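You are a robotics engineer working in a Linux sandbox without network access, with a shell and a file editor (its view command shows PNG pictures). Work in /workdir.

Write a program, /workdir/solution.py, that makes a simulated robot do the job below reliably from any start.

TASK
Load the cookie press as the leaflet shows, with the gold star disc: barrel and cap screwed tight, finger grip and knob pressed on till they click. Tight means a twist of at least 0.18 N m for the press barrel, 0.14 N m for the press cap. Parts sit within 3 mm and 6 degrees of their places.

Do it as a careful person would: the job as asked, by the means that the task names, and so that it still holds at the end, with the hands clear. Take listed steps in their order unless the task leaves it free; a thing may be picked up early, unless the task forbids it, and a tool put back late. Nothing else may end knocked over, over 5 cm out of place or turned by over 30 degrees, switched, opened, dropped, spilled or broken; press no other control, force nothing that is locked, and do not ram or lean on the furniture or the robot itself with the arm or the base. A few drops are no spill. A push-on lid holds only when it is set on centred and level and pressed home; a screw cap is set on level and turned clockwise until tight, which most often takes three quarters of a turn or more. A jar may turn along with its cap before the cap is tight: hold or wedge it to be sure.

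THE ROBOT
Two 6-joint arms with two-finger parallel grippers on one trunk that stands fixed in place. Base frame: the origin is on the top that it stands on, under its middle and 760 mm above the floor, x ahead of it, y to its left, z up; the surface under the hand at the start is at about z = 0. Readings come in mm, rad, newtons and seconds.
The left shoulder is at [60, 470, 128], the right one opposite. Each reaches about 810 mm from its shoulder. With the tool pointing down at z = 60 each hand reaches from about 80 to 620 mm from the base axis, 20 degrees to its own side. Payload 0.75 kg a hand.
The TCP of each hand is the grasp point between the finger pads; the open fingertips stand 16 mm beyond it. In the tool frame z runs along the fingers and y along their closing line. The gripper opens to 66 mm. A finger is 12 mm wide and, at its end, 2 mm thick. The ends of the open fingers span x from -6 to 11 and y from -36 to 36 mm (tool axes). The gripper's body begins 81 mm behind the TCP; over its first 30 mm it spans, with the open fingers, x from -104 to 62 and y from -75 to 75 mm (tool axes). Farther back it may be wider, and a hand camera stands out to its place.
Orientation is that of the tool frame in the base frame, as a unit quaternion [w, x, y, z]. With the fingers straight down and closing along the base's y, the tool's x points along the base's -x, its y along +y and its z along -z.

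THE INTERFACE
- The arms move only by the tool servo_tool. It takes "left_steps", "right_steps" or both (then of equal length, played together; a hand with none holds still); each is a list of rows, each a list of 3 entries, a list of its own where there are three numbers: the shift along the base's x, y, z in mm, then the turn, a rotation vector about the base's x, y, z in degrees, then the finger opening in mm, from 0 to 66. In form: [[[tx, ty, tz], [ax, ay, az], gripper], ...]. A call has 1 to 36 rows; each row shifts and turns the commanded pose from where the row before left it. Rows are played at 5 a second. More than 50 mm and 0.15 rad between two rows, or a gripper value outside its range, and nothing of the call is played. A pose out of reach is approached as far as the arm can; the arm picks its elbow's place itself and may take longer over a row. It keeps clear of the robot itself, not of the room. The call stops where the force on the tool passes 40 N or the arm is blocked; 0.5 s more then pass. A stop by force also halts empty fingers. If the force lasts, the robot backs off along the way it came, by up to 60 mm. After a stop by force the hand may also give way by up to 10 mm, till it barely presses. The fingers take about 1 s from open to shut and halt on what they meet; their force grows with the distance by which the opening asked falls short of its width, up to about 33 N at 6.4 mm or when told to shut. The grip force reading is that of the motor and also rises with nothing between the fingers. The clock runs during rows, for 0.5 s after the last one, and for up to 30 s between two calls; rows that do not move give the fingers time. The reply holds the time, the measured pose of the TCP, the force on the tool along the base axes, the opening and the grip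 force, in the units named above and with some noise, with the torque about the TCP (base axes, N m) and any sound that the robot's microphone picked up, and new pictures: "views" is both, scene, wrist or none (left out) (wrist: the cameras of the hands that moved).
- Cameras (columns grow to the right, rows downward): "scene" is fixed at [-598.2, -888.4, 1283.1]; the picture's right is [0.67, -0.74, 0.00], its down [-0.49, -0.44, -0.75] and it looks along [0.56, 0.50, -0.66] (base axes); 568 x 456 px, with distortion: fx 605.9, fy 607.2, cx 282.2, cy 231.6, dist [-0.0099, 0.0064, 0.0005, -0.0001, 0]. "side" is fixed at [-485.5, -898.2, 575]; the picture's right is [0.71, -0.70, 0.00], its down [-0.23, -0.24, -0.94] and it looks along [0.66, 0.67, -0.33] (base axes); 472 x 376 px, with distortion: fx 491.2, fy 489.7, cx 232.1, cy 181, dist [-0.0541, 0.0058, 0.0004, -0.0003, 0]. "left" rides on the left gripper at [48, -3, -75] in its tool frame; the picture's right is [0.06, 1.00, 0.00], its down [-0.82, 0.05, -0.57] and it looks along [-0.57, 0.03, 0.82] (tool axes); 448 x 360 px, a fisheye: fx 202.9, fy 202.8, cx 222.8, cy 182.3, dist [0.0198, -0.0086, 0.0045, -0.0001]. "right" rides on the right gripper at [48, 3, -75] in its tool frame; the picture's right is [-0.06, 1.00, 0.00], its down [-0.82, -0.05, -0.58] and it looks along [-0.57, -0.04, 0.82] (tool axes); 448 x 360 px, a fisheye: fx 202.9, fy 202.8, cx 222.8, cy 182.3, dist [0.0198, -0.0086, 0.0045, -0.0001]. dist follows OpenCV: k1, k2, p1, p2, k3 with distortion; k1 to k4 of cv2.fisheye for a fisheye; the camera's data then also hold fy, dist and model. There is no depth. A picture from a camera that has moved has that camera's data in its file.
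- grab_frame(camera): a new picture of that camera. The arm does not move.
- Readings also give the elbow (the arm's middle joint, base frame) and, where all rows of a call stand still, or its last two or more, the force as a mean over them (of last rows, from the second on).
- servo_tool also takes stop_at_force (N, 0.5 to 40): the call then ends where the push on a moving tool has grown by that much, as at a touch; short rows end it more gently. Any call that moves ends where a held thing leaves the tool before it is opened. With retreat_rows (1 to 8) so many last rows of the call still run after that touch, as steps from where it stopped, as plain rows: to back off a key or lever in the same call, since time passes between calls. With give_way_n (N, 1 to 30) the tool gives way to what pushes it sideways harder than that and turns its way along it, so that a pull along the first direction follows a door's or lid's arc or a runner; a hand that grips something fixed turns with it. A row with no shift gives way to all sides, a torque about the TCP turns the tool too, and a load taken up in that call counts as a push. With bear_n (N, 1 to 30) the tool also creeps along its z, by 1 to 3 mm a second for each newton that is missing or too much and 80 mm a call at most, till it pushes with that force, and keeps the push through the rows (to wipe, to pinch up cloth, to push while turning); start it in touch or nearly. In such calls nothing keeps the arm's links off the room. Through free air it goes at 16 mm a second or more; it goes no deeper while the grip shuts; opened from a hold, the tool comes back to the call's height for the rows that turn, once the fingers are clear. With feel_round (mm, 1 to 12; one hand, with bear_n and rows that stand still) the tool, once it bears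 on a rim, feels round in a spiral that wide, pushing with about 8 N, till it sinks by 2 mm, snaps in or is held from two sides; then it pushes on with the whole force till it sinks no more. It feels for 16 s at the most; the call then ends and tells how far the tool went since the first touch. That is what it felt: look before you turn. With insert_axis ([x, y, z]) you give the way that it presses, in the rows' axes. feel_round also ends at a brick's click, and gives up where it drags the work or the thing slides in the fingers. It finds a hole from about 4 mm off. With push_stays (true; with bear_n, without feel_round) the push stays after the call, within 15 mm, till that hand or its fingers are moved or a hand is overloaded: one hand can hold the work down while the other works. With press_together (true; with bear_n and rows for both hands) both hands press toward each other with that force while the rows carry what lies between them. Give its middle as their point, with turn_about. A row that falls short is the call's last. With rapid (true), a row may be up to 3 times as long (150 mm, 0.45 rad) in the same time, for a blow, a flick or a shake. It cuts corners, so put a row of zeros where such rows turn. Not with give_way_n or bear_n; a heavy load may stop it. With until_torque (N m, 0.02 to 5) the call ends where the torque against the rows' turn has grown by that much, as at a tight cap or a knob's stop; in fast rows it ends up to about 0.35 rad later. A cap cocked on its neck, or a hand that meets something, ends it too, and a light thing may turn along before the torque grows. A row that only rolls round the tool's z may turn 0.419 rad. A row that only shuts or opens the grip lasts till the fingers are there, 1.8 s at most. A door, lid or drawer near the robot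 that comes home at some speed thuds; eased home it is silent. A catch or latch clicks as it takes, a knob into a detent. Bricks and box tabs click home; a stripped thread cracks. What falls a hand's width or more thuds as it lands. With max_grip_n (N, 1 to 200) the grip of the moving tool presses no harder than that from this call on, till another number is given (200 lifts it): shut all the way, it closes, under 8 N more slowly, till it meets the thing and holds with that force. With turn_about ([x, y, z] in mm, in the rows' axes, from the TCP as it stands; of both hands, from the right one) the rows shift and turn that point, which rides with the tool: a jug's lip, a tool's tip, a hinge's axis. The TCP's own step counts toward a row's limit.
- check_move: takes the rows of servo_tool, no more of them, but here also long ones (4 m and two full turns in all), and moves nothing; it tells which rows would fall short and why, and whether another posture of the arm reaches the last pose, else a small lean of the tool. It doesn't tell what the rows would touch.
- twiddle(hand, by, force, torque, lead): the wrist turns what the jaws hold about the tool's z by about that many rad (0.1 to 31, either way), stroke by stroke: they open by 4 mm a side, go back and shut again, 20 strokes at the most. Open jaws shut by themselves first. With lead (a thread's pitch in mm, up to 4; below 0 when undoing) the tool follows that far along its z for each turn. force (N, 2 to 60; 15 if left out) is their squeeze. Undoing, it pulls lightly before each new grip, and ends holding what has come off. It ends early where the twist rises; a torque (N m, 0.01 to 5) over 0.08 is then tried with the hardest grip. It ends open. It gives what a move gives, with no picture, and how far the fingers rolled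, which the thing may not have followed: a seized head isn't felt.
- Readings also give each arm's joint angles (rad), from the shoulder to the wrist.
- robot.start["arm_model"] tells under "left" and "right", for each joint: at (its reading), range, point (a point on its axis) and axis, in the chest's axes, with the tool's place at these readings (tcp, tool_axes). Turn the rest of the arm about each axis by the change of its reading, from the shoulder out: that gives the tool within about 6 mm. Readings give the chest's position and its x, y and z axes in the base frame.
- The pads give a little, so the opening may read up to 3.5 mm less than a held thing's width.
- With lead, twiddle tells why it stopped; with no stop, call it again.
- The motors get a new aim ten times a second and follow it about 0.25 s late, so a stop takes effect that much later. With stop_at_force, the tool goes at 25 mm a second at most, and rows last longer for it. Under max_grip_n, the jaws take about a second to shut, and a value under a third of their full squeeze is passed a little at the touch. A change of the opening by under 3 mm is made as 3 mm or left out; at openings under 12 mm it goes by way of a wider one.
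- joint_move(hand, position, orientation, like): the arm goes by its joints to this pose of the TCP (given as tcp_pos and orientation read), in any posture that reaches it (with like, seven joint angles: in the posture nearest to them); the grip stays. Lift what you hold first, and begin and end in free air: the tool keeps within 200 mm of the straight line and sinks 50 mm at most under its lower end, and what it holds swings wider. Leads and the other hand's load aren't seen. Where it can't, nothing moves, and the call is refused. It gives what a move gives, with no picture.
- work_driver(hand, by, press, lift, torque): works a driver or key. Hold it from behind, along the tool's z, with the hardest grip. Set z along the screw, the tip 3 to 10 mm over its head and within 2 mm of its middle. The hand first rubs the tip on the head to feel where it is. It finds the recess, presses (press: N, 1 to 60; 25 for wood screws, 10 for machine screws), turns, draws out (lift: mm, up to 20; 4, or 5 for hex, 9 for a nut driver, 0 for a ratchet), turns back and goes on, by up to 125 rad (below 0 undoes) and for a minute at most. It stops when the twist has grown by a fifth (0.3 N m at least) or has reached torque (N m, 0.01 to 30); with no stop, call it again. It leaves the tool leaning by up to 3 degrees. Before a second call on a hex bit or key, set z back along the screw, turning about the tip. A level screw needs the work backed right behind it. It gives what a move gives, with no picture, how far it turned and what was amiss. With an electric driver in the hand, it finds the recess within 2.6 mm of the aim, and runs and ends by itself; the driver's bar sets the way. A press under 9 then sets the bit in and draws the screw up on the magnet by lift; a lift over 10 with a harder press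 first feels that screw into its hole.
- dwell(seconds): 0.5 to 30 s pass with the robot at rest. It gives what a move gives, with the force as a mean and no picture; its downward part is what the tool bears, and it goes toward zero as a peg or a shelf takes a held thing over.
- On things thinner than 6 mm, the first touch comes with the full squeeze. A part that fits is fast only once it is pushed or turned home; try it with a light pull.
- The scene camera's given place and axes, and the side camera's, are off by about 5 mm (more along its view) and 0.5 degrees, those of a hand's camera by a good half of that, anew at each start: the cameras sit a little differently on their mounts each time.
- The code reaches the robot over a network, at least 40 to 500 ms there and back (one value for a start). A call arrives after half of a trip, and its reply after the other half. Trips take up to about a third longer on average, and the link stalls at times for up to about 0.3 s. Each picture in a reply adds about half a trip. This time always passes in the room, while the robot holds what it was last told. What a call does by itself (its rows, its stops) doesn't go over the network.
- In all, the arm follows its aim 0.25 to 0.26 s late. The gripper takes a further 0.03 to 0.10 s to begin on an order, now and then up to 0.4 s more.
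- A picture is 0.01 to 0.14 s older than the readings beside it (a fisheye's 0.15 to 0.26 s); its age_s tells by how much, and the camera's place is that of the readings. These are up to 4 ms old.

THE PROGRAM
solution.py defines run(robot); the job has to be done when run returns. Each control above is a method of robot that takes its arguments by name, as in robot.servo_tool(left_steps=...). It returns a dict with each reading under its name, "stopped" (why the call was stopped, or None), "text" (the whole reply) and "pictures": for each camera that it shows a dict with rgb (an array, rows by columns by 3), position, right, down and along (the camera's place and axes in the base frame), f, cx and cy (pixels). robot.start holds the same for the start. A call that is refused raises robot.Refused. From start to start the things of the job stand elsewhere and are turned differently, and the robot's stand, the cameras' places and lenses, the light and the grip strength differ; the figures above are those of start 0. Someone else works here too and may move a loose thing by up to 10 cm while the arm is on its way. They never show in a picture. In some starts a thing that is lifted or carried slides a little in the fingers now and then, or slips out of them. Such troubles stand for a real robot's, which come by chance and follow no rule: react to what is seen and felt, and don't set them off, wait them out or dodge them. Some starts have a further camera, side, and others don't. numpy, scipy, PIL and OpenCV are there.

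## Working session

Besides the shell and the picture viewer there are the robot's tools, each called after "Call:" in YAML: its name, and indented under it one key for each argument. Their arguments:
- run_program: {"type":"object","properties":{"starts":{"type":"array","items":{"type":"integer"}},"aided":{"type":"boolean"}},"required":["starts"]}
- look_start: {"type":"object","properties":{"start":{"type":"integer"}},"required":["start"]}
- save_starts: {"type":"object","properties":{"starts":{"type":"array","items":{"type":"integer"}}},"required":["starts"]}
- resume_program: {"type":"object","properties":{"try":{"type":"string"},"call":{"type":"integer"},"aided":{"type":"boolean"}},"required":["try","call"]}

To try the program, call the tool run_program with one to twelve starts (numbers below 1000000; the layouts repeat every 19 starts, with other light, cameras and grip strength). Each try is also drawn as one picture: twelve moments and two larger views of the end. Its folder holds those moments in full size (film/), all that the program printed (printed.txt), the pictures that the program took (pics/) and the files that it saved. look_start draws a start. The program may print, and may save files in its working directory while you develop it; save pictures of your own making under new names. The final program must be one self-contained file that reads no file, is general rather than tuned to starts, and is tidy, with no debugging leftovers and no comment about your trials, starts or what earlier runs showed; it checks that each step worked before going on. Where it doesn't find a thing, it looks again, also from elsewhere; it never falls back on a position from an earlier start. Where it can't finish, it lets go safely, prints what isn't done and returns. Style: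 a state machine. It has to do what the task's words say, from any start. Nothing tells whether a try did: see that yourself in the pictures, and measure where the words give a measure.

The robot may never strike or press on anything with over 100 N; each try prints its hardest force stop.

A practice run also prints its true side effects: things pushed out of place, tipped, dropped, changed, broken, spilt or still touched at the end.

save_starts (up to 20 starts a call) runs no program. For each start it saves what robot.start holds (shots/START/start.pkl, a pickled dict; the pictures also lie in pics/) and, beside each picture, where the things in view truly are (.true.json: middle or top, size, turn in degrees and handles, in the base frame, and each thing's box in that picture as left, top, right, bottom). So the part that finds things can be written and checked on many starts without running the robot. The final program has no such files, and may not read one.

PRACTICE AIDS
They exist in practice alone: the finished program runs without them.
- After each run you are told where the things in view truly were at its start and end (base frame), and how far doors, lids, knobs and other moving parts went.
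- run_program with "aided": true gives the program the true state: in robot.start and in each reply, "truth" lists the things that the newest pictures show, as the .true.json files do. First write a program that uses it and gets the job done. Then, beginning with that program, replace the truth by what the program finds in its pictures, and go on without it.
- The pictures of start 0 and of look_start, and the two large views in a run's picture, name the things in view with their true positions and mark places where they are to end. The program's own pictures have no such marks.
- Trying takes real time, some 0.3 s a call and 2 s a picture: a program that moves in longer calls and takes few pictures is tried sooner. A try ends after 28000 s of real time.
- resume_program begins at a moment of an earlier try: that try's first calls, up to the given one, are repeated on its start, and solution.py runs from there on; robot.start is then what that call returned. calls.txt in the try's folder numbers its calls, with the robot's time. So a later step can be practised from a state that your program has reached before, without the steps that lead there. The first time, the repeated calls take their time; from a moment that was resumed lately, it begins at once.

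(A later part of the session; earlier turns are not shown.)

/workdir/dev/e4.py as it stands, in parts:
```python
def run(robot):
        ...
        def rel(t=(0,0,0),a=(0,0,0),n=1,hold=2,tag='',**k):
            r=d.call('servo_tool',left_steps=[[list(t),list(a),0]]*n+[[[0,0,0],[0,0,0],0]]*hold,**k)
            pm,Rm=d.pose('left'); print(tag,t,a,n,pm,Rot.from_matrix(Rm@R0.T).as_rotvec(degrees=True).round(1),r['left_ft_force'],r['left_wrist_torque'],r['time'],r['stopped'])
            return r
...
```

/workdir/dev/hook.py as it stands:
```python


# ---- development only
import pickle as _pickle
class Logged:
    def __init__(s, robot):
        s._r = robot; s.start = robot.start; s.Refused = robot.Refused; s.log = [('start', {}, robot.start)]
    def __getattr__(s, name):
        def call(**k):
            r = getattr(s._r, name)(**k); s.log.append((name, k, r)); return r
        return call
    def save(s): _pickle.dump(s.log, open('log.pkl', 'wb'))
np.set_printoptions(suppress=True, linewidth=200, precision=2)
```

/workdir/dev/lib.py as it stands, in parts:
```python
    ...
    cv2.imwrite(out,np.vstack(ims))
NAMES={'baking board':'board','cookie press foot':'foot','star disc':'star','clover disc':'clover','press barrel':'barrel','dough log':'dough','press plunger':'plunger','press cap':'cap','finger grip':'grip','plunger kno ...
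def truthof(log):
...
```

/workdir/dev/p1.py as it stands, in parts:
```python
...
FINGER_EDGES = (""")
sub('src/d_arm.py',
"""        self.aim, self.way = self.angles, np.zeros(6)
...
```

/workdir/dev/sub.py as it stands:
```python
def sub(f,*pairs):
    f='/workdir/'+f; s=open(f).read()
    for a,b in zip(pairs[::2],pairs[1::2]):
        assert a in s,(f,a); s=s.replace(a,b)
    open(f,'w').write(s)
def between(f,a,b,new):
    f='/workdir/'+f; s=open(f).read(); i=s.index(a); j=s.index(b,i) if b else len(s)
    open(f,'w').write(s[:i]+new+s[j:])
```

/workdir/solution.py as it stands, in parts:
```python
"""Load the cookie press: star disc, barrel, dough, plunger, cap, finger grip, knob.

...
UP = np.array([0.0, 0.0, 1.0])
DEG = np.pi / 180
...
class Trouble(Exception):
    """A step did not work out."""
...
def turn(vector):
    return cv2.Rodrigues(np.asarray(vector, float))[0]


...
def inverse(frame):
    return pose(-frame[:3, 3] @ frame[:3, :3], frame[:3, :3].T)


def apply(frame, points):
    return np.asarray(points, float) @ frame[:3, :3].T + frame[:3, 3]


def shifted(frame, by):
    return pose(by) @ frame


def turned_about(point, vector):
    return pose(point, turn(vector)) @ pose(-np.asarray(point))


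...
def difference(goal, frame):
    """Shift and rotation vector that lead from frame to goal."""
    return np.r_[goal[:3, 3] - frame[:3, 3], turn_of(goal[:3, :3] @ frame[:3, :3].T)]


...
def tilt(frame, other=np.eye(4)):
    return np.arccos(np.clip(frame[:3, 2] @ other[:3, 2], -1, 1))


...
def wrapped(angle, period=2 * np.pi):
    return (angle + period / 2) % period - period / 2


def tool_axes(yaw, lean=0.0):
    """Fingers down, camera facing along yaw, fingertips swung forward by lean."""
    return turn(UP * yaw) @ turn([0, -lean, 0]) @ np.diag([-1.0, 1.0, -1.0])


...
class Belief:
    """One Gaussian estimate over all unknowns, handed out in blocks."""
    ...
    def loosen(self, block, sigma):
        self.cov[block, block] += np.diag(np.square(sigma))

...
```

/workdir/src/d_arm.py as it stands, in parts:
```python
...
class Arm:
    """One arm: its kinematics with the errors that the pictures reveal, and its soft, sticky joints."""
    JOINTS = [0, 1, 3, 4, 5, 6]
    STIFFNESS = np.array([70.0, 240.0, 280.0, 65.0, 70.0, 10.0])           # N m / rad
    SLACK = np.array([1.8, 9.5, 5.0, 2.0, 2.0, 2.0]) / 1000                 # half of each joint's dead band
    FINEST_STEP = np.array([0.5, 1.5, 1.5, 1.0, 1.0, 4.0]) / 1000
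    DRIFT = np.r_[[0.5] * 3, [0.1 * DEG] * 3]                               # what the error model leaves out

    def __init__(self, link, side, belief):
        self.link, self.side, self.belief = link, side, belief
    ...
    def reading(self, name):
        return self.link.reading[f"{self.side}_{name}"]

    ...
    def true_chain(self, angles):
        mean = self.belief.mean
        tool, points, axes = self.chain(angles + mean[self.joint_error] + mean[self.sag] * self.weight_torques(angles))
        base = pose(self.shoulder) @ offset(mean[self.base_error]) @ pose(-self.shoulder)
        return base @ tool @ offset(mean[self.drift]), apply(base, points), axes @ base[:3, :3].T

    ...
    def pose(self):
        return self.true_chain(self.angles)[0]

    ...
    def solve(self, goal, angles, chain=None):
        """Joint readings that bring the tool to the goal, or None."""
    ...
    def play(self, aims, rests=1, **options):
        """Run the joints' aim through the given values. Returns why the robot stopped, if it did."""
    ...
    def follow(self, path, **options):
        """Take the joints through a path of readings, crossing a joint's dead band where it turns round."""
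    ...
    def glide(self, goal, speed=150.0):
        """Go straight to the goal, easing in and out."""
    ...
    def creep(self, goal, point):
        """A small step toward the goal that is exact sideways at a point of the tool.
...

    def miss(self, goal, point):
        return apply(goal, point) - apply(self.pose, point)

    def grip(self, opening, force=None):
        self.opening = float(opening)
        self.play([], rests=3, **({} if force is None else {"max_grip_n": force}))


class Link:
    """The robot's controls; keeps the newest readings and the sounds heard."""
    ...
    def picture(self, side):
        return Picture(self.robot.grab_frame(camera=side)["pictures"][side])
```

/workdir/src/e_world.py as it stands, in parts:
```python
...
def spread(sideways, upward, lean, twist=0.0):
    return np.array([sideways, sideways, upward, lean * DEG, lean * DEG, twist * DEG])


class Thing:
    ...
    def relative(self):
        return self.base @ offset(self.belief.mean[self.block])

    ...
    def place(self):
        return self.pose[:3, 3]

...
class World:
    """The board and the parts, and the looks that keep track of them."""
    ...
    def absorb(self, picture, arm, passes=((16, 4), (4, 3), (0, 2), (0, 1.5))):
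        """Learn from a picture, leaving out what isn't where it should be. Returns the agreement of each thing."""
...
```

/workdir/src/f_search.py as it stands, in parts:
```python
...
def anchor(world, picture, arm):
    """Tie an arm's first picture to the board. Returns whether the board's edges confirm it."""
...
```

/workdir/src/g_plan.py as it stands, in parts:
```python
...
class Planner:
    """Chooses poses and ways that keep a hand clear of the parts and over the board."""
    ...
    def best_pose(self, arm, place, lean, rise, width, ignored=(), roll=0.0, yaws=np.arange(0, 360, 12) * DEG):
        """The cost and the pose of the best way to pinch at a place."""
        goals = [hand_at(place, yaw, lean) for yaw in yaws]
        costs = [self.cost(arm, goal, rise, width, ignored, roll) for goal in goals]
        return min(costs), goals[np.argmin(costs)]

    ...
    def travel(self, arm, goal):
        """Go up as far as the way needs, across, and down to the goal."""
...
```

```bash
cd /workdir/dev; cat > p3.py <<'E'
from sub import *
sub('src/d_arm.py','''    def miss(self, goal, point):''','''    def lean_on(self, goals, point, force):
        """Go through the goals while a point of the tool pushes straight down with so many newtons."""
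        aims, reached = [], self.angles
        for goal in goals:
            angles = self.solve(goal, reached)
            if angles is None:
                raise Trouble(f"the {self.side} hand can't reach its goal")
            tool, points, axes = self.true_chain(angles)
            bend = np.cross(axes, apply(tool, point) - points) @ (-UP * force / 1000) / self.STIFFNESS
            wanted = angles + bend - (aims[-1] if aims else self.aim) + self.droop + self.way * self.SLACK
            self.way = np.where(abs(wanted) > self.FINEST_STEP, np.sign(wanted), self.way)
            aims.append(angles + bend + self.droop + self.way * self.SLACK)
            reached = angles
        return self.play(aims)

    def miss(self, goal, point):''')
E
python3 p3.py
cat > e7.py <<'E'
OUT = open('dbg.txt', 'w')
def note(*a): print(*a, file=OUT, flush=True)
NAMES={'baking board':'board','cookie press foot':'foot','star disc':'star','clover disc':'clover','press barrel':'barrel','dough log':'dough','press plunger':'plunger','press cap':'cap','finger grip':'grip','plunger knob':'knob'}
def put_truth(w, T, sig=3):
    b=T['board']; B=pose([b['centre'][0],b['centre'][1],0],turn(UP*b['yaw']*DEG)); M=w.board.pose
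    if abs(wrapped(difference(M,B)[5]))>2: B=B@pose(axes=turn(UP*np.pi))
    for k,t in T.items():
        if k!='board': th=getattr(w,k); th.put(M@inverse(B)@pose([t['centre'][0],t['centre'][1],th.rest],turn(UP*t['yaw']*DEG)),spread(sig,.1,.05,2*(k=='grip')))
def run(robot):
    robot = Logged(robot)
    try:
        link = Link(robot); belief = Belief()
        L, R = link.arms = [Arm(link, s, belief) for s in ('left', 'right')]
        w = World(link, belief); P = Planner(w); T = {}
        def truth():
            for n,k,r in robot.log:
                for t in r.get('truth',[]):
                    if t['name'] in NAMES: T[NAMES[t['name']]] = t
        def look(tag, *show):
            ag = w.absorb(link.picture('left'), L); truth()
            note(len(robot.log)-1, 'look', tag, *['%s %s tilt %.1f ag %.2f true %s %s|' % (t.name, t.place.round(1), tilt(t.pose)/DEG, ag.get(t,-1), T[[k for k in T if getattr(w,k) is t][0]]['centre'], T[[k for k in T if getattr(w,k) is t][0]]['tilt']) for t in show])
        def state(tag, *a):
            r = link.reading
            extra = {k: v for k, v in r.items() if not k.startswith(('left_','right_','chest','left j','right j')) and k not in ('text','time','truth','pictures','stopped')}
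            note(len(robot.log)-1, tag, *a, 'F', r['left_ft_force'], 'T', r['left_wrist_torque'], 'w', L.width, r['left_gripper_force'], r['stopped'] or '', extra or '')
        p = L.pose; L.glide(shifted(p, [0, 0, max(0, 370 - p[2, 3])]))
        R.glide(pose([240, -300, 230], tool_axes(0)))
        L.glide(pose([200, 250, 370], tool_axes(0))); L.glide(pose([210, 130, 320], tool_axes(0)))
        pic = link.picture('left'); anchor(w, pic, L); truth(); put_truth(w, T, 5); w.absorb(pic, L)
        L.glide(pose([260, 40, 240], tool_axes(0))); look('survey')
        def fetch(part, hold, width, force):
            c, g = P.best_pose(L, apply(part.pose, UP*hold), 0, 50, 66, (part,)); axes = g[:3,:3]
            goal = lambda up: pose(apply(part.pose, UP*hold) + UP*up, axes) @ pose(-PINCH)
            top = part.shape.height - hold + 4
            P.travel(L, goal(top + 45)); part.loosen(spread(3, 0, 0)); look('hover', part); state('hover', L.miss(goal(top+45), PINCH))
            L.glide(goal(top + 10), 80); state('near', L.miss(goal(top+10), PINCH)); look('near', part)
            L.creep(goal(top + 4), PINCH); state('creep', L.miss(goal(top+4), PINCH))
            up = top + 4
            while up > 0:
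                up = max(0, up - 6) ; L.creep(goal(up), PINCH); state('down', L.miss(goal(up), PINCH), difference(goal(up), L.pose)[3:]/DEG)
            L.creep(goal(0), PINCH); state('down', L.miss(goal(0), PINCH)); look('at', part)
            L.grip(0, force); state('shut', L.miss(goal(0), PINCH))
            rel = inverse(L.pose) @ part.pose; rel[1,3] -= apply(rel, UP*hold)[1]
            part.put(L.pose @ rel, spread(0.7, 0.7, 1.5), L); L.held = part
            look('held', part); note(part.relative[:3, 2:].T)
            L.glide(shifted(L.pose, UP*45), 80); state('lifted'); part.loosen(spread(.5,.5,1)); look('lifted', part); note(part.relative[:3, 2:].T)
        def site_goal(site, onto, height, above):
            rel = L.held.relative; axes = turn(np.cross((site @ rel)[:3,2], UP)) @ site[:3,:3]; point = rel[:3,3]
            return pose(apply(onto.pose, UP*height) + UP*above - axes @ point, axes), point
        def bring(onto, height, hold, roll):
            c, site = P.best_pose(L, apply(onto.pose, UP*(height+hold)), 0, 30, 66, (onto,), roll)
            P.travel(L, site_goal(site, onto, height, 40)[0]); onto.loosen(spread(2,0,0)); look('over', onto, L.held)
            L.glide(site_goal(site, onto, height, 14)[0], 60); state('near', L.miss(*site_goal(site, onto, height, 14))); look('near', onto, L.held); note(L.held.relative[:3, 2:].T)
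            for up in (9, 6):
                L.creep(*site_goal(site, onto, height, up)); state('creep', L.miss(*site_goal(site, onto, height, up)))
            look('close', onto, L.held)
            return site
        fetch(w.star, 2, 49, 20)
        site = bring(w.foot, 27, 2, 0)
        for up in (4, 2.8): L.creep(*site_goal(site, w.foot, 27, up)); state('creep', L.miss(*site_goal(site, w.foot, 27, up)))
        L.grip(60); state('open'); note(link.reading['text'][-300:]); L.held = None
        w.star.put(w.foot.pose @ pose(UP*14), spread(1, 1, 3), w.foot)
        L.opening = 66.0; L.glide(shifted(L.pose, UP*40)); look('placed', w.foot, w.star)
        fetch(w.barrel, 95, 50, 200)
        site = bring(w.foot, 27, 95, 2.7)
        up, z0 = 6, None
        for i in range(14):
            g, pt = site_goal(site, w.foot, 27, 0); up = -L.miss(g, pt)[2]
            if z0 is not None and z0 - up < 0.8: break
            droop = L.aim - L.way*L.SLACK - L.angles
            L.creep(shifted(g, UP*(up-2)), pt); state('lower', L.miss(g, pt)); z0 = up
        L.droop = droop
        look('set', w.foot, w.barrel)
        g = L.pose; centre = apply(g, pt); q0 = L.angles[5]; ang = 0
        def at(a): return shifted(turned_about(centre, -UP*a) @ g, UP*(apply(L.pose, pt)[2]-centre[2]))
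        for f in (3, 6): L.lean_on([at(0)]*2, pt, f); state('press', f, apply(L.pose, pt)-centre, difference(L.pose, g)[3:]/DEG)
        for stroke in range(2):
            while L.angles[5] > -2.7:
                L.lean_on([at(ang+.06), at(ang+.12)], pt, 6); ang += .12
                state('screw %.2f lag %.3f' % (ang, ang-(q0-L.angles[5])), apply(L.pose, pt)-centre, round(tilt(L.pose@inverse(g))/DEG,1))
                if round(ang/.12) % 12 == 0: link.picture('left'); truth(); note('   true', T['foot'], T['barrel'])
                if link.reading['left_wrist_torque'][2] > .45: break
            L.lean_on([at(q0-L.angles[5])]*2, pt, 0); state('relax'); L.grip(66); state('open', apply(L.pose, pt)-centre)
            if stroke == 0:
                L.follow([L.solve(at(a), np.r_[L.angles[:5], q0-a]) for a in np.linspace(ang, 0, 45)[1:]]); ang = 0; state('back', apply(L.pose, pt)-centre)
                L.grip(0); state('shut', apply(L.pose, pt)-centre)
        L.held = None; L.glide(shifted(L.pose, UP*60)); link.picture('left')
    finally:
        robot.save()
E
cd ..; cat > build.sh <<'E'
#!/bin/bash
cd /workdir
if [ -z "$1" ]; then cat src/*.py > solution.py; else cat src/*.py dev/hook.py dev/$1.py > solution.py; fi
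python3 -m py_compile solution.py && wc -l solution.py
E
chmod +x build.sh; ./build.sh e7
```

```text
1133 solution.py
```

Call:
run_program:
  starts: [3]
  aided: true

```text
start 3: the program ran to its end; ended at 230 s after 170 calls; force stops 0; side effects: none; picture: runs/008_start3/film.png
truly, at the start (base frame, mm): cookie press foot middle [188.0, 47.0, 26.0], turned -85.0 degrees; star disc middle [116.0, 141.0, 21.0], turned -85.0 degrees; dough log middle [222.0, 250.0, 51.0], turned -85.0 degrees; press plunger middle [278.0, -72.0, 66.0], turned -85.0 degrees; press barrel middle [259.0, 168.0, 70.0], turned -85.0 degrees; press cap middle [147.0, -67.0, 26.0], turned -85.0 degrees; finger grip middle [293.0, 55.0, 18.0], turned -85.0 degrees; plunger knob middle [244.0, -155.0, 28.0], turned -85.0 degrees; wire bail middle [308.0, 406.0, 299.0], turned to 0.0 degrees (shut 0.0, open 115.0); bottle stopper middle [308.0, 406.0, 305.0], turned 24.0 degrees; glass water bottle middle [308.0, 406.0, 153.0], turned 24.0 degrees; orange half middle [350.0, -368.0, 28.0], turned 4.0 degrees; cup of rice middle [332.0, -540.0, 26.0], turned 4.0 degrees; orange half middle [292.0, -407.0, 28.0], turned 4.0 degrees; cream jug middle [498.0, -618.0, 73.0], turned -156.0 degrees; fruit plate middle [310.0, -371.0, 11.0], turned 4.0 degrees
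truly, at the end (base frame, mm): cookie press foot middle [231.0, 5.0, 26.0], turned 137.0 degrees; star disc middle [232.0, 5.0, 25.0], turned 88.0 degrees; dough log middle [223.0, 250.0, 51.0], turned -85.0 degrees; press plunger middle [278.0, -72.0, 66.0], turned -85.0 degrees; press barrel middle [135.0, -7.0, 37.0], turned -145.0 degrees; press cap middle [127.0, -84.0, 26.0], turned -94.0 degrees; finger grip middle [293.0, 55.0, 18.0], turned -85.0 degrees; plunger knob middle [245.0, -155.0, 28.0], turned -85.0 degrees; baking board middle [209.0, 48.0, 10.0], turned -85.0 degrees; orange half middle [287.0, -338.0, 28.0], turned 4.0 degrees; clover disc middle [109.0, 231.0, 21.0], turned -85.0 degrees; orange half middle [292.0, -407.0, 28.0], turned 4.0 degrees; fruit plate middle [310.0, -371.0, 11.0], turned 4.0 degrees; orange half middle [350.0, -368.0, 28.0], turned 4.0 degrees; cup of rice middle [332.0, -540.0, 26.0], turned 4.0 degrees; glass water bottle middle [308.0, 406.0, 153.0], turned 24.0 degrees
truly, parts that move: wire bail turns from 0 (shut) to 115 (open) degrees: 0 at the start, 0 to 0 on the way, 0 at the end
```

```bash
cd /workdir/runs/008_start3; head -c 14000 dbg.txt | cut -c1-230
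```

```text
7 look survey
10 look hover star disc [118.5 137.3  20. ] tilt 0.0 ag 1.00 true [116.0, 141.0, 21.0] 0|
10 hover [-0.03 -5.46  0.17] F [0.5, -0.8, 1.8] T [0.14, -0.02, -0.05] w 65.9 0.2  
11 near [-0.74 -0.32  1.47] F [0.3, 0.4, 1.9] T [0.14, -0.01, 0.0] w 65.9 0.0  
12 look near star disc [118.5 137.3  20. ] tilt 0.0 ag 0.88 true [116.0, 141.0, 21.0] 0|
13 creep [ 0.12  0.04 -0.22] F [-0.1, -0.3, 1.8] T [0.11, -0.04, 0.0] w 65.9 0.0  
14 down [ 0.18 -0.24 -0.71] [ 0.01 -0.1  -0.09] F [-0.6, -0.3, 1.6] T [0.11, -0.01, -0.01] w 65.9 0.1  
15 down [-0.45 -0.53  0.06] [-0.14  0.1   0.1 ] F [-0.2, 0.3, 1.9] T [0.13, -0.01, 0.01] w 65.9 0.0  
16 down [-0.1  -0.35  0.83] F [0.0, 0.4, 2.6] T [0.13, -0.01, -0.02] w 65.9 0.1  
17 look at star disc [118.5 137.2  20. ] tilt 0.0 ag 0.88 true [116.0, 141.0, 21.0] 0|
18 shut [ 0.83 -0.32  1.16] F [0.6, 0.4, 5.0] T [0.14, 0.08, 0.05] w 48.6 18.9  
19 look held star disc [118.5 136.9  20.1] tilt 1.2 ag 0.97 true [115.0, 141.0, 21.0] 0|
[[-0.02 -0.01 -1.  ]
 [ 2.01 -0.13 12.72]]
20 lifted F [0.4, -1.0, -3.5] T [-0.12, 0.03, 0.0] w 48.6 19.3  
21 look lifted star disc [119.4 137.8  64.1] tilt 0.7 ag 1.00 true [116.0, 142.0, 65.0] 0|
[[-0.01  0.   -1.  ]
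 [ 2.04  0.01 12.77]]
24 look over foot [191.4  42.2  12. ] tilt 0.0 ag 0.68 true [188.0, 47.0, 26.0] 0| star disc [190.   43.2  77.9] tilt 1.3 ag 0.82 true [187.0, 48.0, 78.0] 1|
25 near [-0.35 -0.15 -0.79] F [0.2, 0.0, 1.5] T [0.1, 0.07, 0.05] w 48.6 19.1  
26 look near foot [191.3  42.2  12. ] tilt 0.0 ag 0.75 true [188.0, 47.0, 26.0] 0| star disc [191.9  42.4  53.6] tilt 0.7 ag 0.65 true [189.0, 47.0, 54.0] 2|
[[-0.03  0.01 -1.  ]
 [ 2.15 -0.01 12.2 ]]
27 creep [-1.19 -0.89  0.06] F [0.0, -0.2, 2.4] T [0.12, 0.07, 0.04] w 48.6 19.1  
28 creep [ 1.18  0.39 -0.31] F [-0.3, -0.5, 1.8] T [0.13, 0.09, 0.05] w 48.6 18.4  
29 look close foot [191.3  42.1  12. ] tilt 0.0 ag 0.80 true [188.0, 47.0, 26.0] 0| star disc [189.9  41.6  45.4] tilt 0.3 ag 0.64 true [187.0, 46.0, 46.0] 2|
30 creep [ 1.85  1.11 -0.74] F [0.3, -1.1, 10.2] T [0.2, 0.34, -0.09] w 48.6 18.7  
31 creep [ 1.52  1.73 -1.82] F [-0.7, -2.2, 9.4] T [0.11, 0.36, -0.01] w 48.6 18.9  
32 open F [0.5, -0.3, 11.0] T [0.14, 0.45, -0.09] w 59.5 0.0  
9
right_gripper_force: 0.0
right_joint angles: [0.766, -0.372, 0.0, 1.934, -0.009, 1.58, 0.768]
right_elbow: [21.0, -506.9, 429.1]
left joints allow a turn about the tool's z of: [2.967, -2.967]
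chest position: [0.2, -0.0, 127.9]
chest axes: [[1.0, 0.0, 0.0001], [0.0, 1.0, 0.0], [-0.0001, 0.0, 1.0]]
34 look placed foot [191.   41.9  12. ] tilt 0.0 ag 0.48 true [187.0, 46.0, 26.0] 0| star disc [190.9  42.   27.1] tilt 2.6 ag 0.83 true [188.0, 45.0, 25.0] 0|
37 look hover barrel [261.1 163.9  12. ] tilt 0.0 ag 0.56 true [259.0, 168.0, 70.0] 0|
37 hover [ 1.1   2.21 -3.15] F [2.7, -4.5, 0.7] T [0.12, 0.01, -0.03] w 65.4 0.1  
38 near [-0.84  0.24 -1.08] F [-0.4, -0.9, 2.7] T [0.15, 0.04, 0.0] w 65.4 0.1  
39 look near barrel [261.3 164.1  12. ] tilt 0.0 ag 0.61 true [259.0, 168.0, 70.0] 0|
40 creep [ 0.19 -0.94 -0.42] F [0.8, 0.7, 2.0] T [0.14, 0.06, 0.0] w 65.4 0.0  
41 down [-0.79 -0.69 -0.53] [-0.11  0.02  0.23] F [0.1, 0.0, 1.6] T [0.1, 0.11, 0.01] w 65.4 0.0  
42 down [1.05 1.27 0.51] [-0.16 -0.34  0.1 ] F [0.9, 1.1, 2.7] T [0.11, 0.02, -0.02] w 65.4 0.0  
43 down [ 0.09  0.69 -0.39] [-0.29 -0.15  0.11] F [0.5, 0.1, 1.6] T [0.07, 0.1, 0.04] w 65.4 0.0  
44 down [ 0.54 -0.9  -0.  ] [-0.31 -0.13  0.04] F [-0.2, 0.7, 2.3] T [0.07, 0.08, 0.05] w 65.4 0.0  
45 down [-0.93 -0.32 -0.28] [ 0.09  0.24 -0.23] F [0.9, -0.9, 1.6] T [0.05, 0.09, 0.01] w 65.4 0.0  
46 down [ 0.24 -0.7   0.42] F [0.5, -0.5, 1.8] T [0.09, 0.0, 0.01] w 65.4 0.0  
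47 look at barrel [261.3 164.1  12. ] tilt 0.0 ag 0.60 true [259.0, 168.0, 70.0] 0|
48 shut [ 0.72 -1.02  1.71] F [0.6, 0.9, 1.8] T [0.15, -0.02, 0.02] w 50.4 28.4  
49 look held barrel [261.  164.3  12.5] tilt 0.2 ag 0.64 true [259.0, 168.0, 70.0] 0|
[[  0.01   0.    -1.  ]
 [  1.62   0.19 104.84]]
50 lifted F [0.4, -1.0, -3.7] T [-0.08, -0.05, 0.0] w 50.4 29.0  
51 look lifted barrel [262.5 163.8  55.8] tilt 0.3 ag 0.77 true [260.0, 166.0, 113.0] 0|
[[  0.    -0.    -1.  ]
 [  1.54   0.52 104.8 ]]
54 look over foot [190.7  42.   12. ] tilt 0.0 ag 0.75 true [187.0, 46.0, 26.0] 0| barrel [191.4  43.9  80.9] tilt 1.3 ag 0.76 true [188.0, 48.0, 137.0] 1|
55 near [ 0.48 -0.36  3.27] F [2.3, -8.0, -0.5] T [0.11, 0.0, 0.0] w 50.2 28.3  
56 look near foot [190.8  42.2  12. ] tilt 0.0 ag 0.63 true [187.0, 46.0, 26.0] 0| barrel [190.2  41.9  49.7] tilt 0.4 ag 0.76 true [187.0, 47.0, 106.0] 0|
[[  0.    -0.    -1.  ]
 [  1.8    0.38 104.59]]
57 creep [-0.16  0.25 -1.01] F [1.4, -7.9, -0.7] T [0.12, -0.03, 0.02] w 50.2 28.3  
58 creep [ 0.   -1.46  0.26] F [1.7, -7.8, -1.2] T [0.12, 0.01, 0.0] w 50.2 28.7  
59 look close foot [190.8  42.   12. ] tilt 0.0 ag 0.74 true [187.0, 46.0, 26.0] 0| barrel [191.   43.4  44.8] tilt 0.1 ag 0.80 true [188.0, 49.0, 101.0] 0|
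60 lower [-0.23 -1.41 -5.83] F [1.9, -6.2, -1.4] T [0.07, 0.02, 0.0] w 50.2 28.8  
61 look set foot [190.7  41.9  12. ] tilt 0.0 ag 0.78 true [187.0, 46.0, 26.0] 0| barrel [191.1  43.3  44.8] tilt 0.1 ag 0.78 true [188.0, 49.0, 101.0] 0|
62 press 3 [-1.13  2.23 -2.19] [0.37 0.22 0.02] F [-1.3, 3.2, -2.1] T [-0.14, -0.04, -0.02] w 50.2 29.2  
63 press 6 [-1.11  0.81 -4.9 ] [ 0.14  0.13 -0.07] F [-0.3, -3.4, 5.7] T [0.19, 0.02, 0.0] w 50.2 28.6  
64 screw 0.12 lag 0.007 [-2.47 -0.59 -5.33] 0.3 F [-0.3, -3.0, 8.4] T [0.24, 0.4, 0.08] w 50.2 28.6  
65 screw 0.24 lag 0.006 [-3.09 -1.91 -5.16] 0.5 F [0.3, 0.6, 7.8] T [-0.11, 0.22, 0.05] w 50.2 29.3  
66 screw 0.36 lag 0.001 [-4.18 -2.12 -5.25] 0.5 F [-0.9, -1.2, 9.6] T [-0.03, 0.23, 0.05] w 50.2 28.7  
67 screw 0.48 lag 0.005 [-5.06 -2.48 -5.46] 0.6 F [-1.2, -4.3, 10.4] T [0.19, 0.45, 0.05] w 50.4 29.0  
68 screw 0.60 lag 0.004 [-4.88 -2.14 -5.43] 0.5 F [0.5, -4.3, 11.4] T [0.26, 0.42, 0.07] w 50.4 28.5  
69 screw 0.72 lag -0.004 [-4.9  -2.02 -5.45] 0.6 F [-0.5, -2.7, 11.4] T [0.45, 0.39, -0.02] w 50.4 29.6  
70 screw 0.84 lag -0.002 [-1.   -0.5  -6.47] 0.5 F [0.4, -1.2, 1.7] T [-0.03, -0.04, 0.0] w 50.1 28.0  
71 screw 0.96 lag 0.000 [-0.21 -0.74 -6.87] 0.7 F [0.1, -2.1, 3.5] T [0.07, 0.02, 0.03] w 49.9 27.7  
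72 screw 1.08 lag -0.000 [-0.35 -1.45 -7.02] 0.8 F [0.8, -0.9, 2.6] T [0.0, 0.0, 0.06] w 49.9 27.1  
73 screw 1.20 lag 0.002 [-0.64 -1.7  -7.2 ] 0.9 F [0.7, -0.4, 2.9] T [-0.12, 0.01, 0.06] w 49.9 28.0  
74 screw 1.32 lag 0.000 [ 0.56 -1.41 -7.59] 1.0 F [1.4, -2.0, 4.4] T [0.0, -0.02, 0.09] w 49.9 27.3  
75 screw 1.44 lag 0.003 [ 2.6  -2.77 -7.83] 1.4 F [1.2, -3.2, 7.3] T [-0.17, 0.03, 0.07] w 49.9 27.9  
   true {'name': 'cookie press foot', 'centre': [186.0, 47.0, 26.0], 'size': [68.0, 68.0, 27.0], 'yaw': -88.0, 'tilt': 0, 'foot_top_z': [12.0, 39.0]} {'name': 'press barrel', 'centre': [182.0, 47.0, 96.0], 'size': [51.0, 51.0, 115
77 screw 1.56 lag -0.001 [ 1.67 -1.61 -8.02] 1.2 F [1.9, -2.1, 5.5] T [-0.06, 0.06, 0.06] w 49.9 27.6  
78 screw 1.68 lag 0.006 [ 1.07 -2.73 -8.06] 1.5 F [0.7, 0.5, 4.3] T [-0.3, 0.12, 0.11] w 49.9 27.3  
79 screw 1.80 lag -0.000 [-0.41 -2.77 -8.3 ] 1.5 F [1.5, -5.0, 9.5] T [0.11, 0.13, 0.11] w 49.9 28.1  
80 screw 1.92 lag 0.007 [-1.02 -2.8  -8.52] 1.5 F [0.9, -2.1, 4.3] T [-0.19, 0.1, 0.08] w 49.9 28.0  
81 screw 2.04 lag 0.004 [-1.47 -3.02 -8.54] 1.6 F [0.1, -0.5, 4.2] T [-0.17, 0.05, 0.09] w 49.8 27.3  
82 screw 2.16 lag -0.010 [-2.28 -3.07 -8.47] 1.7 F [-0.5, -1.4, 4.5] T [0.0, 0.08, 0.01] w 49.8 27.5  
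83 screw 2.28 lag -0.001 [-2.85 -2.95 -8.61] 1.7 F [-1.4, 2.2, 3.3] T [-0.28, 0.1, 0.08] w 49.8 27.4  
84 screw 2.40 lag -0.004 [-3.9  -2.41 -8.85] 1.7 F [-0.7, -0.9, 4.4] T [0.0, 0.03, 0.06] w 49.8 27.2  
85 screw 2.52 lag 0.001 [-4.71 -3.09 -8.84] 1.8 F [-0.7, -1.0, 4.4] T [-0.02, 0.27, 0.11] w 49.8 27.0  
86 screw 2.64 lag -0.003 [-5.34 -2.88 -9.03] 1.8 F [-0.8, -2.1, 6.0] T [0.19, 0.27, 0.09] w 49.8 27.2  
87 screw 2.76 lag 0.002 [-5.84 -2.57 -9.58] 1.8 F [-1.7, 0.9, 2.3] T [-0.12, 0.15, 0.05] w 49.8 26.5  
88 screw 2.88 lag -0.004 [-6.73 -2.18 -9.49] 1.8 F [-2.0, -1.1, 4.5] T [0.25, 0.21, 0.09] w 49.8 27.0  
   true {'name': 'cookie press foot', 'centre': [182.0, 58.0, 26.0], 'size': [68.0, 68.0, 27.0], 'yaw': -113.0, 'tilt': 0, 'foot_top_z': [12.0, 39.0]} {'name': 'press barrel', 'centre': [182.0, 57.0, 95.0], 'size': [51.0, 51.0, 11
90 screw 3.00 lag 0.003 [ -7.04  -3.82 -10.2 ] 2.0 F [-0.7, -5.6, 9.1] T [0.25, 0.12, 0.11] w 49.8 27.3  
91 screw 3.12 lag 0.003 [ -7.81  -2.81 -10.69] 2.0 F [-3.4, -3.5, 8.6] T [0.34, 0.13, 0.11] w 49.8 27.3  
92 screw 3.24 lag -0.004 [ -7.91  -1.47 -11.16] 1.8 F [-3.9, 2.7, 4.2] T [-0.05, 0.04, 0.04] w 49.8 26.8  
93 screw 3.36 lag -0.004 [ -7.77  -1.41 -11.41] 1.8 F [-1.3, -0.6, 4.2] T [0.26, 0.15, 0.1] w 49.8 26.7  
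94 screw 3.48 lag -0.006 [ -8.19  -1.71 -12.14] 2.0 F [-2.4, 3.5, 3.9] T [0.05, 0.0, 0.09] w 49.8 26.9  
95 screw 3.60 lag -0.008 [ -7.16  -1.63 -13.48] 1.9 F [-0.9, -0.1, 3.1] T [0.1, 0.14, 0.04] w 49.8 27.1  
96 screw 3.72 lag -0.015 [ -6.71  -0.61 -15.17] 1.9 F [-2.2, 1.7, 1.6] T [-0.14, 0.05, 0.02] w 49.8 26.6  
97 screw 3.84 lag -0.000 [ -5.47   0.06 -16.42] 1.6 F [-1.8, 0.6, 4.0] T [0.14, 0.04, 0.05] w 49.8 27.1  
98 screw 3.96 lag -0.000 [ -5.32   0.9  -18.37] 1.6 F [-1.1, -1.0, 3.3] T [0.1, 0.03, 0.07] w 49.8 27.0  
99 screw 4.08 lag 0.002 [ -4.6    0.92 -18.82] 1.4 F [-2.0, 3.4, 5.0] T [-0.06, -0.15, 0.14] w 49.8 26.7  
100 screw 4.20 lag 0.011 [ -4.81   1.29 -19.19] 1.6 F [-2.1, 1.7, 8.2] T [0.28, 0.08, 0.17] w 49.8 27.5  
101 screw 4.32 lag 0.009 [ -4.15   1.33 -19.53] 1.5 F [-1.7, 3.9, 4.1] T [0.04, -0.12, 0.12] w 49.8 27.2  
   true {'name': 'cookie press foot', 'centre': [221.0, 61.0, 26.0], 'size': [68.0, 68.0, 27.0], 'yaw': -163.0, 'tilt': 0, 'foot_top_z': [12.0, 39.0]} {'name': 'press barrel', 'centre': [201.0, 54.0, 88.0], 'size': [51.0, 51.0, 11
103 screw 4.44 lag 0.012 [ -3.45   1.94 -19.54] 1.4 F [-0.9, -0.6, 7.8] T [0.25, 0.04, 0.12] w 49.8 27.4  
104 screw 4.56 lag 0.004 [ -3.26   2.71 -20.09] 1.5 F [-0.5, 0.7, 7.3] T [0.39, -0.01, 0.15] w 49.8 27.2  
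105 screw 4.68 lag 0.006 [ -2.72   2.4  -20.45] 1.4 F [-1.0, 4.5, 4.9] T [0.0, -0.17, 0.12] w 49.8 26.8  
106 screw 4.80 lag 0.005 [ -1.9    1.88 -20.74] 1.2 F [-0.2, -0.2, 5.9] T [0.17, -0.07, 0.14] w 49.8 27.0  
107 screw 4.92 lag 0.008 [ -1.5   2.3 -21. ] 1.2 F [-0.9, 2.0, 5.3] T [0.12, -0.09, 0.14] w 49.8 26.7  
108 screw 5.04 lag 0.013 [ -0.66   2.55 -21.48] 1.1 F [-0.2, 4.1, 4.8] T [-0.01, -0.18, 0.15] w 49.8 27.4  
109 screw 5.16 lag 0.011 [  0.42   3.12 -21.7 ] 1.1 F [0.9, 1.2, 5.6] T [0.3, -0.14, 0.14] w 49.8 26.7  
110 screw 5.28 lag 0.009 [  1.15   2.45 -21.87] 0.9 F [-0.6, 2.4, 3.4] T [-0.05, -0.09, 0.08] w 49.8 26.7  
111 screw 5.40 lag 0.010 [  2.85   2.76 -22.13] 0.8 F [0.6, 1.2, 4.4] T [0.11, -0.08, 0.11] w 49.8 27.0  
112 screw 5.52 lag 0.016 [  4.06   2.74 -22.46] 0.6 F [1.7, -1.5, 7.4] T [0.04, -0.15, 0.18] w 49.8 27.1  
113 relax F [2.3, -1.8, -4.5] T [0.07, -0.05, 0.04] w 49.8 26.9  
114 open [  2.09  -0.36 -19.88] F [-0.5, -2.1, -1.9] T [0.13, 0.04, 0.04] w 65.8 0.1  
116 back [ -0.26   2.72 -19.84] F [1.0, -0.7, -2.1] T [0.01, 0.03, 0.04] w 65.8 0.1  
117 shut [ -1.09   2.26 -19.19] F [0.1, -0.3, -1.3] T [-0.08, -0.05, -0.04] w 0.0 19.9  
118 screw 0.12 lag 0.010 [ -2.13   4.41 -25.08] 0.9 F [0.3, -1.0, 2.2] T [0.08, 0.03, 0.02] w 0.0 20.2  
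119 screw 0.24 lag 0.008 [ -1.25   3.02 -29.76] 0.7 F [0.8, -0.5, 1.1] T [0.08, 0.05, 0.06] w 0.0 20.2  
120 screw 0.36 lag 0.012 [ -1.16   3.36 -34.55] 0.8 F [-1.2, -1.2, 2.7] T [0.08, 0.04, 0.02] w 0.0 20.1  
121 screw 0.48 lag 0.006 [ -1.87   3.37 -39.59] 0.7 F [-0.2, 1.6, -0.3] T [0.0, -0.03, 0.03] w 0.0 20.7  
122 screw 0.60 lag 0.014 [ -1.     2.89 -43.56] 0.7 F [1.7, -0.8, 1.8] T [0.09, 0.07, 0.01] w 0.0 20.6  
123 screw 0.72 lag 0.011 [ -2.77   1.61 -48.04] 0.6 F [-0.8, -1.5, 7.6] T [0.13, 0.06, 0.01] w 0.0 20.2  
124 screw 0.84 lag 0.005 [ -5.06  -0.49 -48.18] 0.5 F [-1.5, -1.3, 13.1] T [0.17, 0.06, 0.05] w 0.0 20.3  
125 screw 0.96 lag 0.009 [ -6.31  -0.9  -48.34] 0.7 F [-2.6, 3.1, 9.7] T [-0.06, 0.0, 0.03] w 0.0 20.4  
126 screw 1.08 lag 0.012 [ -7.54  -2.21 -48.42] 0.9 F [-1.3, -0.6, 12.7] T [0.13, 0.16, 0.07] w 0.0 20.3  
127 screw 1.20 lag 0.014 [ -7.94  -2.07 -48.56] 1.0 F [-3.1, 0.5, 13.8] T [0.15, 0.08, 0.08] w 0.0 19.9  
128 screw 1.32 lag 0.012 [ -8.64  -2.32 -48.53] 1.0 F [-1.8, 1.8, 10.2] T [0.03, 0.05, 0.06] w 0.0 20.1  
129 screw 1.44 lag 0.009 [ -8.94  -1.8  -48.52] 0.9 F [-3.0, 2.4, 8.9] T [-0.04, 0.02, 0.03] w 0.0 20.3  
   true {'name': 'cookie press foot', 'centre': [223.0, 13.0, 26.0], 'size': [68.0, 68.0, 27.0], 'yaw': 137.0, 'tilt': 0, 'foot_top_z': [12.0, 39.0]} {'name': 'press barrel', 'centre': [185.0, 51.0, 57.0], 'size': [51.0, 51.0, 115
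131 screw 1.56 lag 0.014 [ -8.99  -2.   -48.61] 1.0 F [-2.8, 1.8, 10.9] T [0.14, 0.16, 0.04] w 0.0 20.2  
132 screw 1.68 lag 0.005 [ -9.    -2.25 -48.67] 1.1 F [-2.9, 3.4, 9.4] T [0.08, 0.14, 0.03] w 0.0 20.5  
133 screw 1.80 lag 0.005 [ -9.34  -2.34 -48.75] 1.1 F [-3.1, 0.9, 8.6] T [0.13, 0.13, 0.03] w 0.0 20.2  
134 screw 1.92 lag -0.002 [ -9.16  -2.   -48.88] 1.1 F [-1.5, 3.9, 7.7] T [-0.06, -0.01, -0.01] w 0.0 20.9  
135 screw 2.04 lag 0.004 [ -9.22  -2.19 -48.94] 1.1 F [-1.8, 2.2, 10.0] T [0.08, 0.13, 0.05] w 0.0 20.3  
136 screw 2.16 lag -0.002 [-10.02  -2.71 -49.1 ] 1.3 F [-2.1, 0.1, 9.2] T [0.07, 0.11, 0.05] w 0.0 20.6  
137 screw 2.28 lag -0.001 [ -9.83  -3.14 -49.29] 1.4 F [-2.6, 0.1, 12.2] T [0.15, 0.03, 0.05] w 0.0 21.3  
138 screw 2.40 lag -0.002 [-10.34  -3.22 -49.35] 1.5 F [-2.8, 2.5, 7.8] T [-0.11, 0.0, 0.04] w 0.0 20.0  
139 screw 2.52 lag -0.002 [-10.45  -2.83 -49.43] 1.4 F [-2.7, 3.1, 9.3] T [-0.05, 0.05, -0.01] w 0.0 20.5  
140 screw 2.64 lag -0.001 [-10.59  -2.91 -49.58] 1.5 F [-2.9, 3.1, 
```

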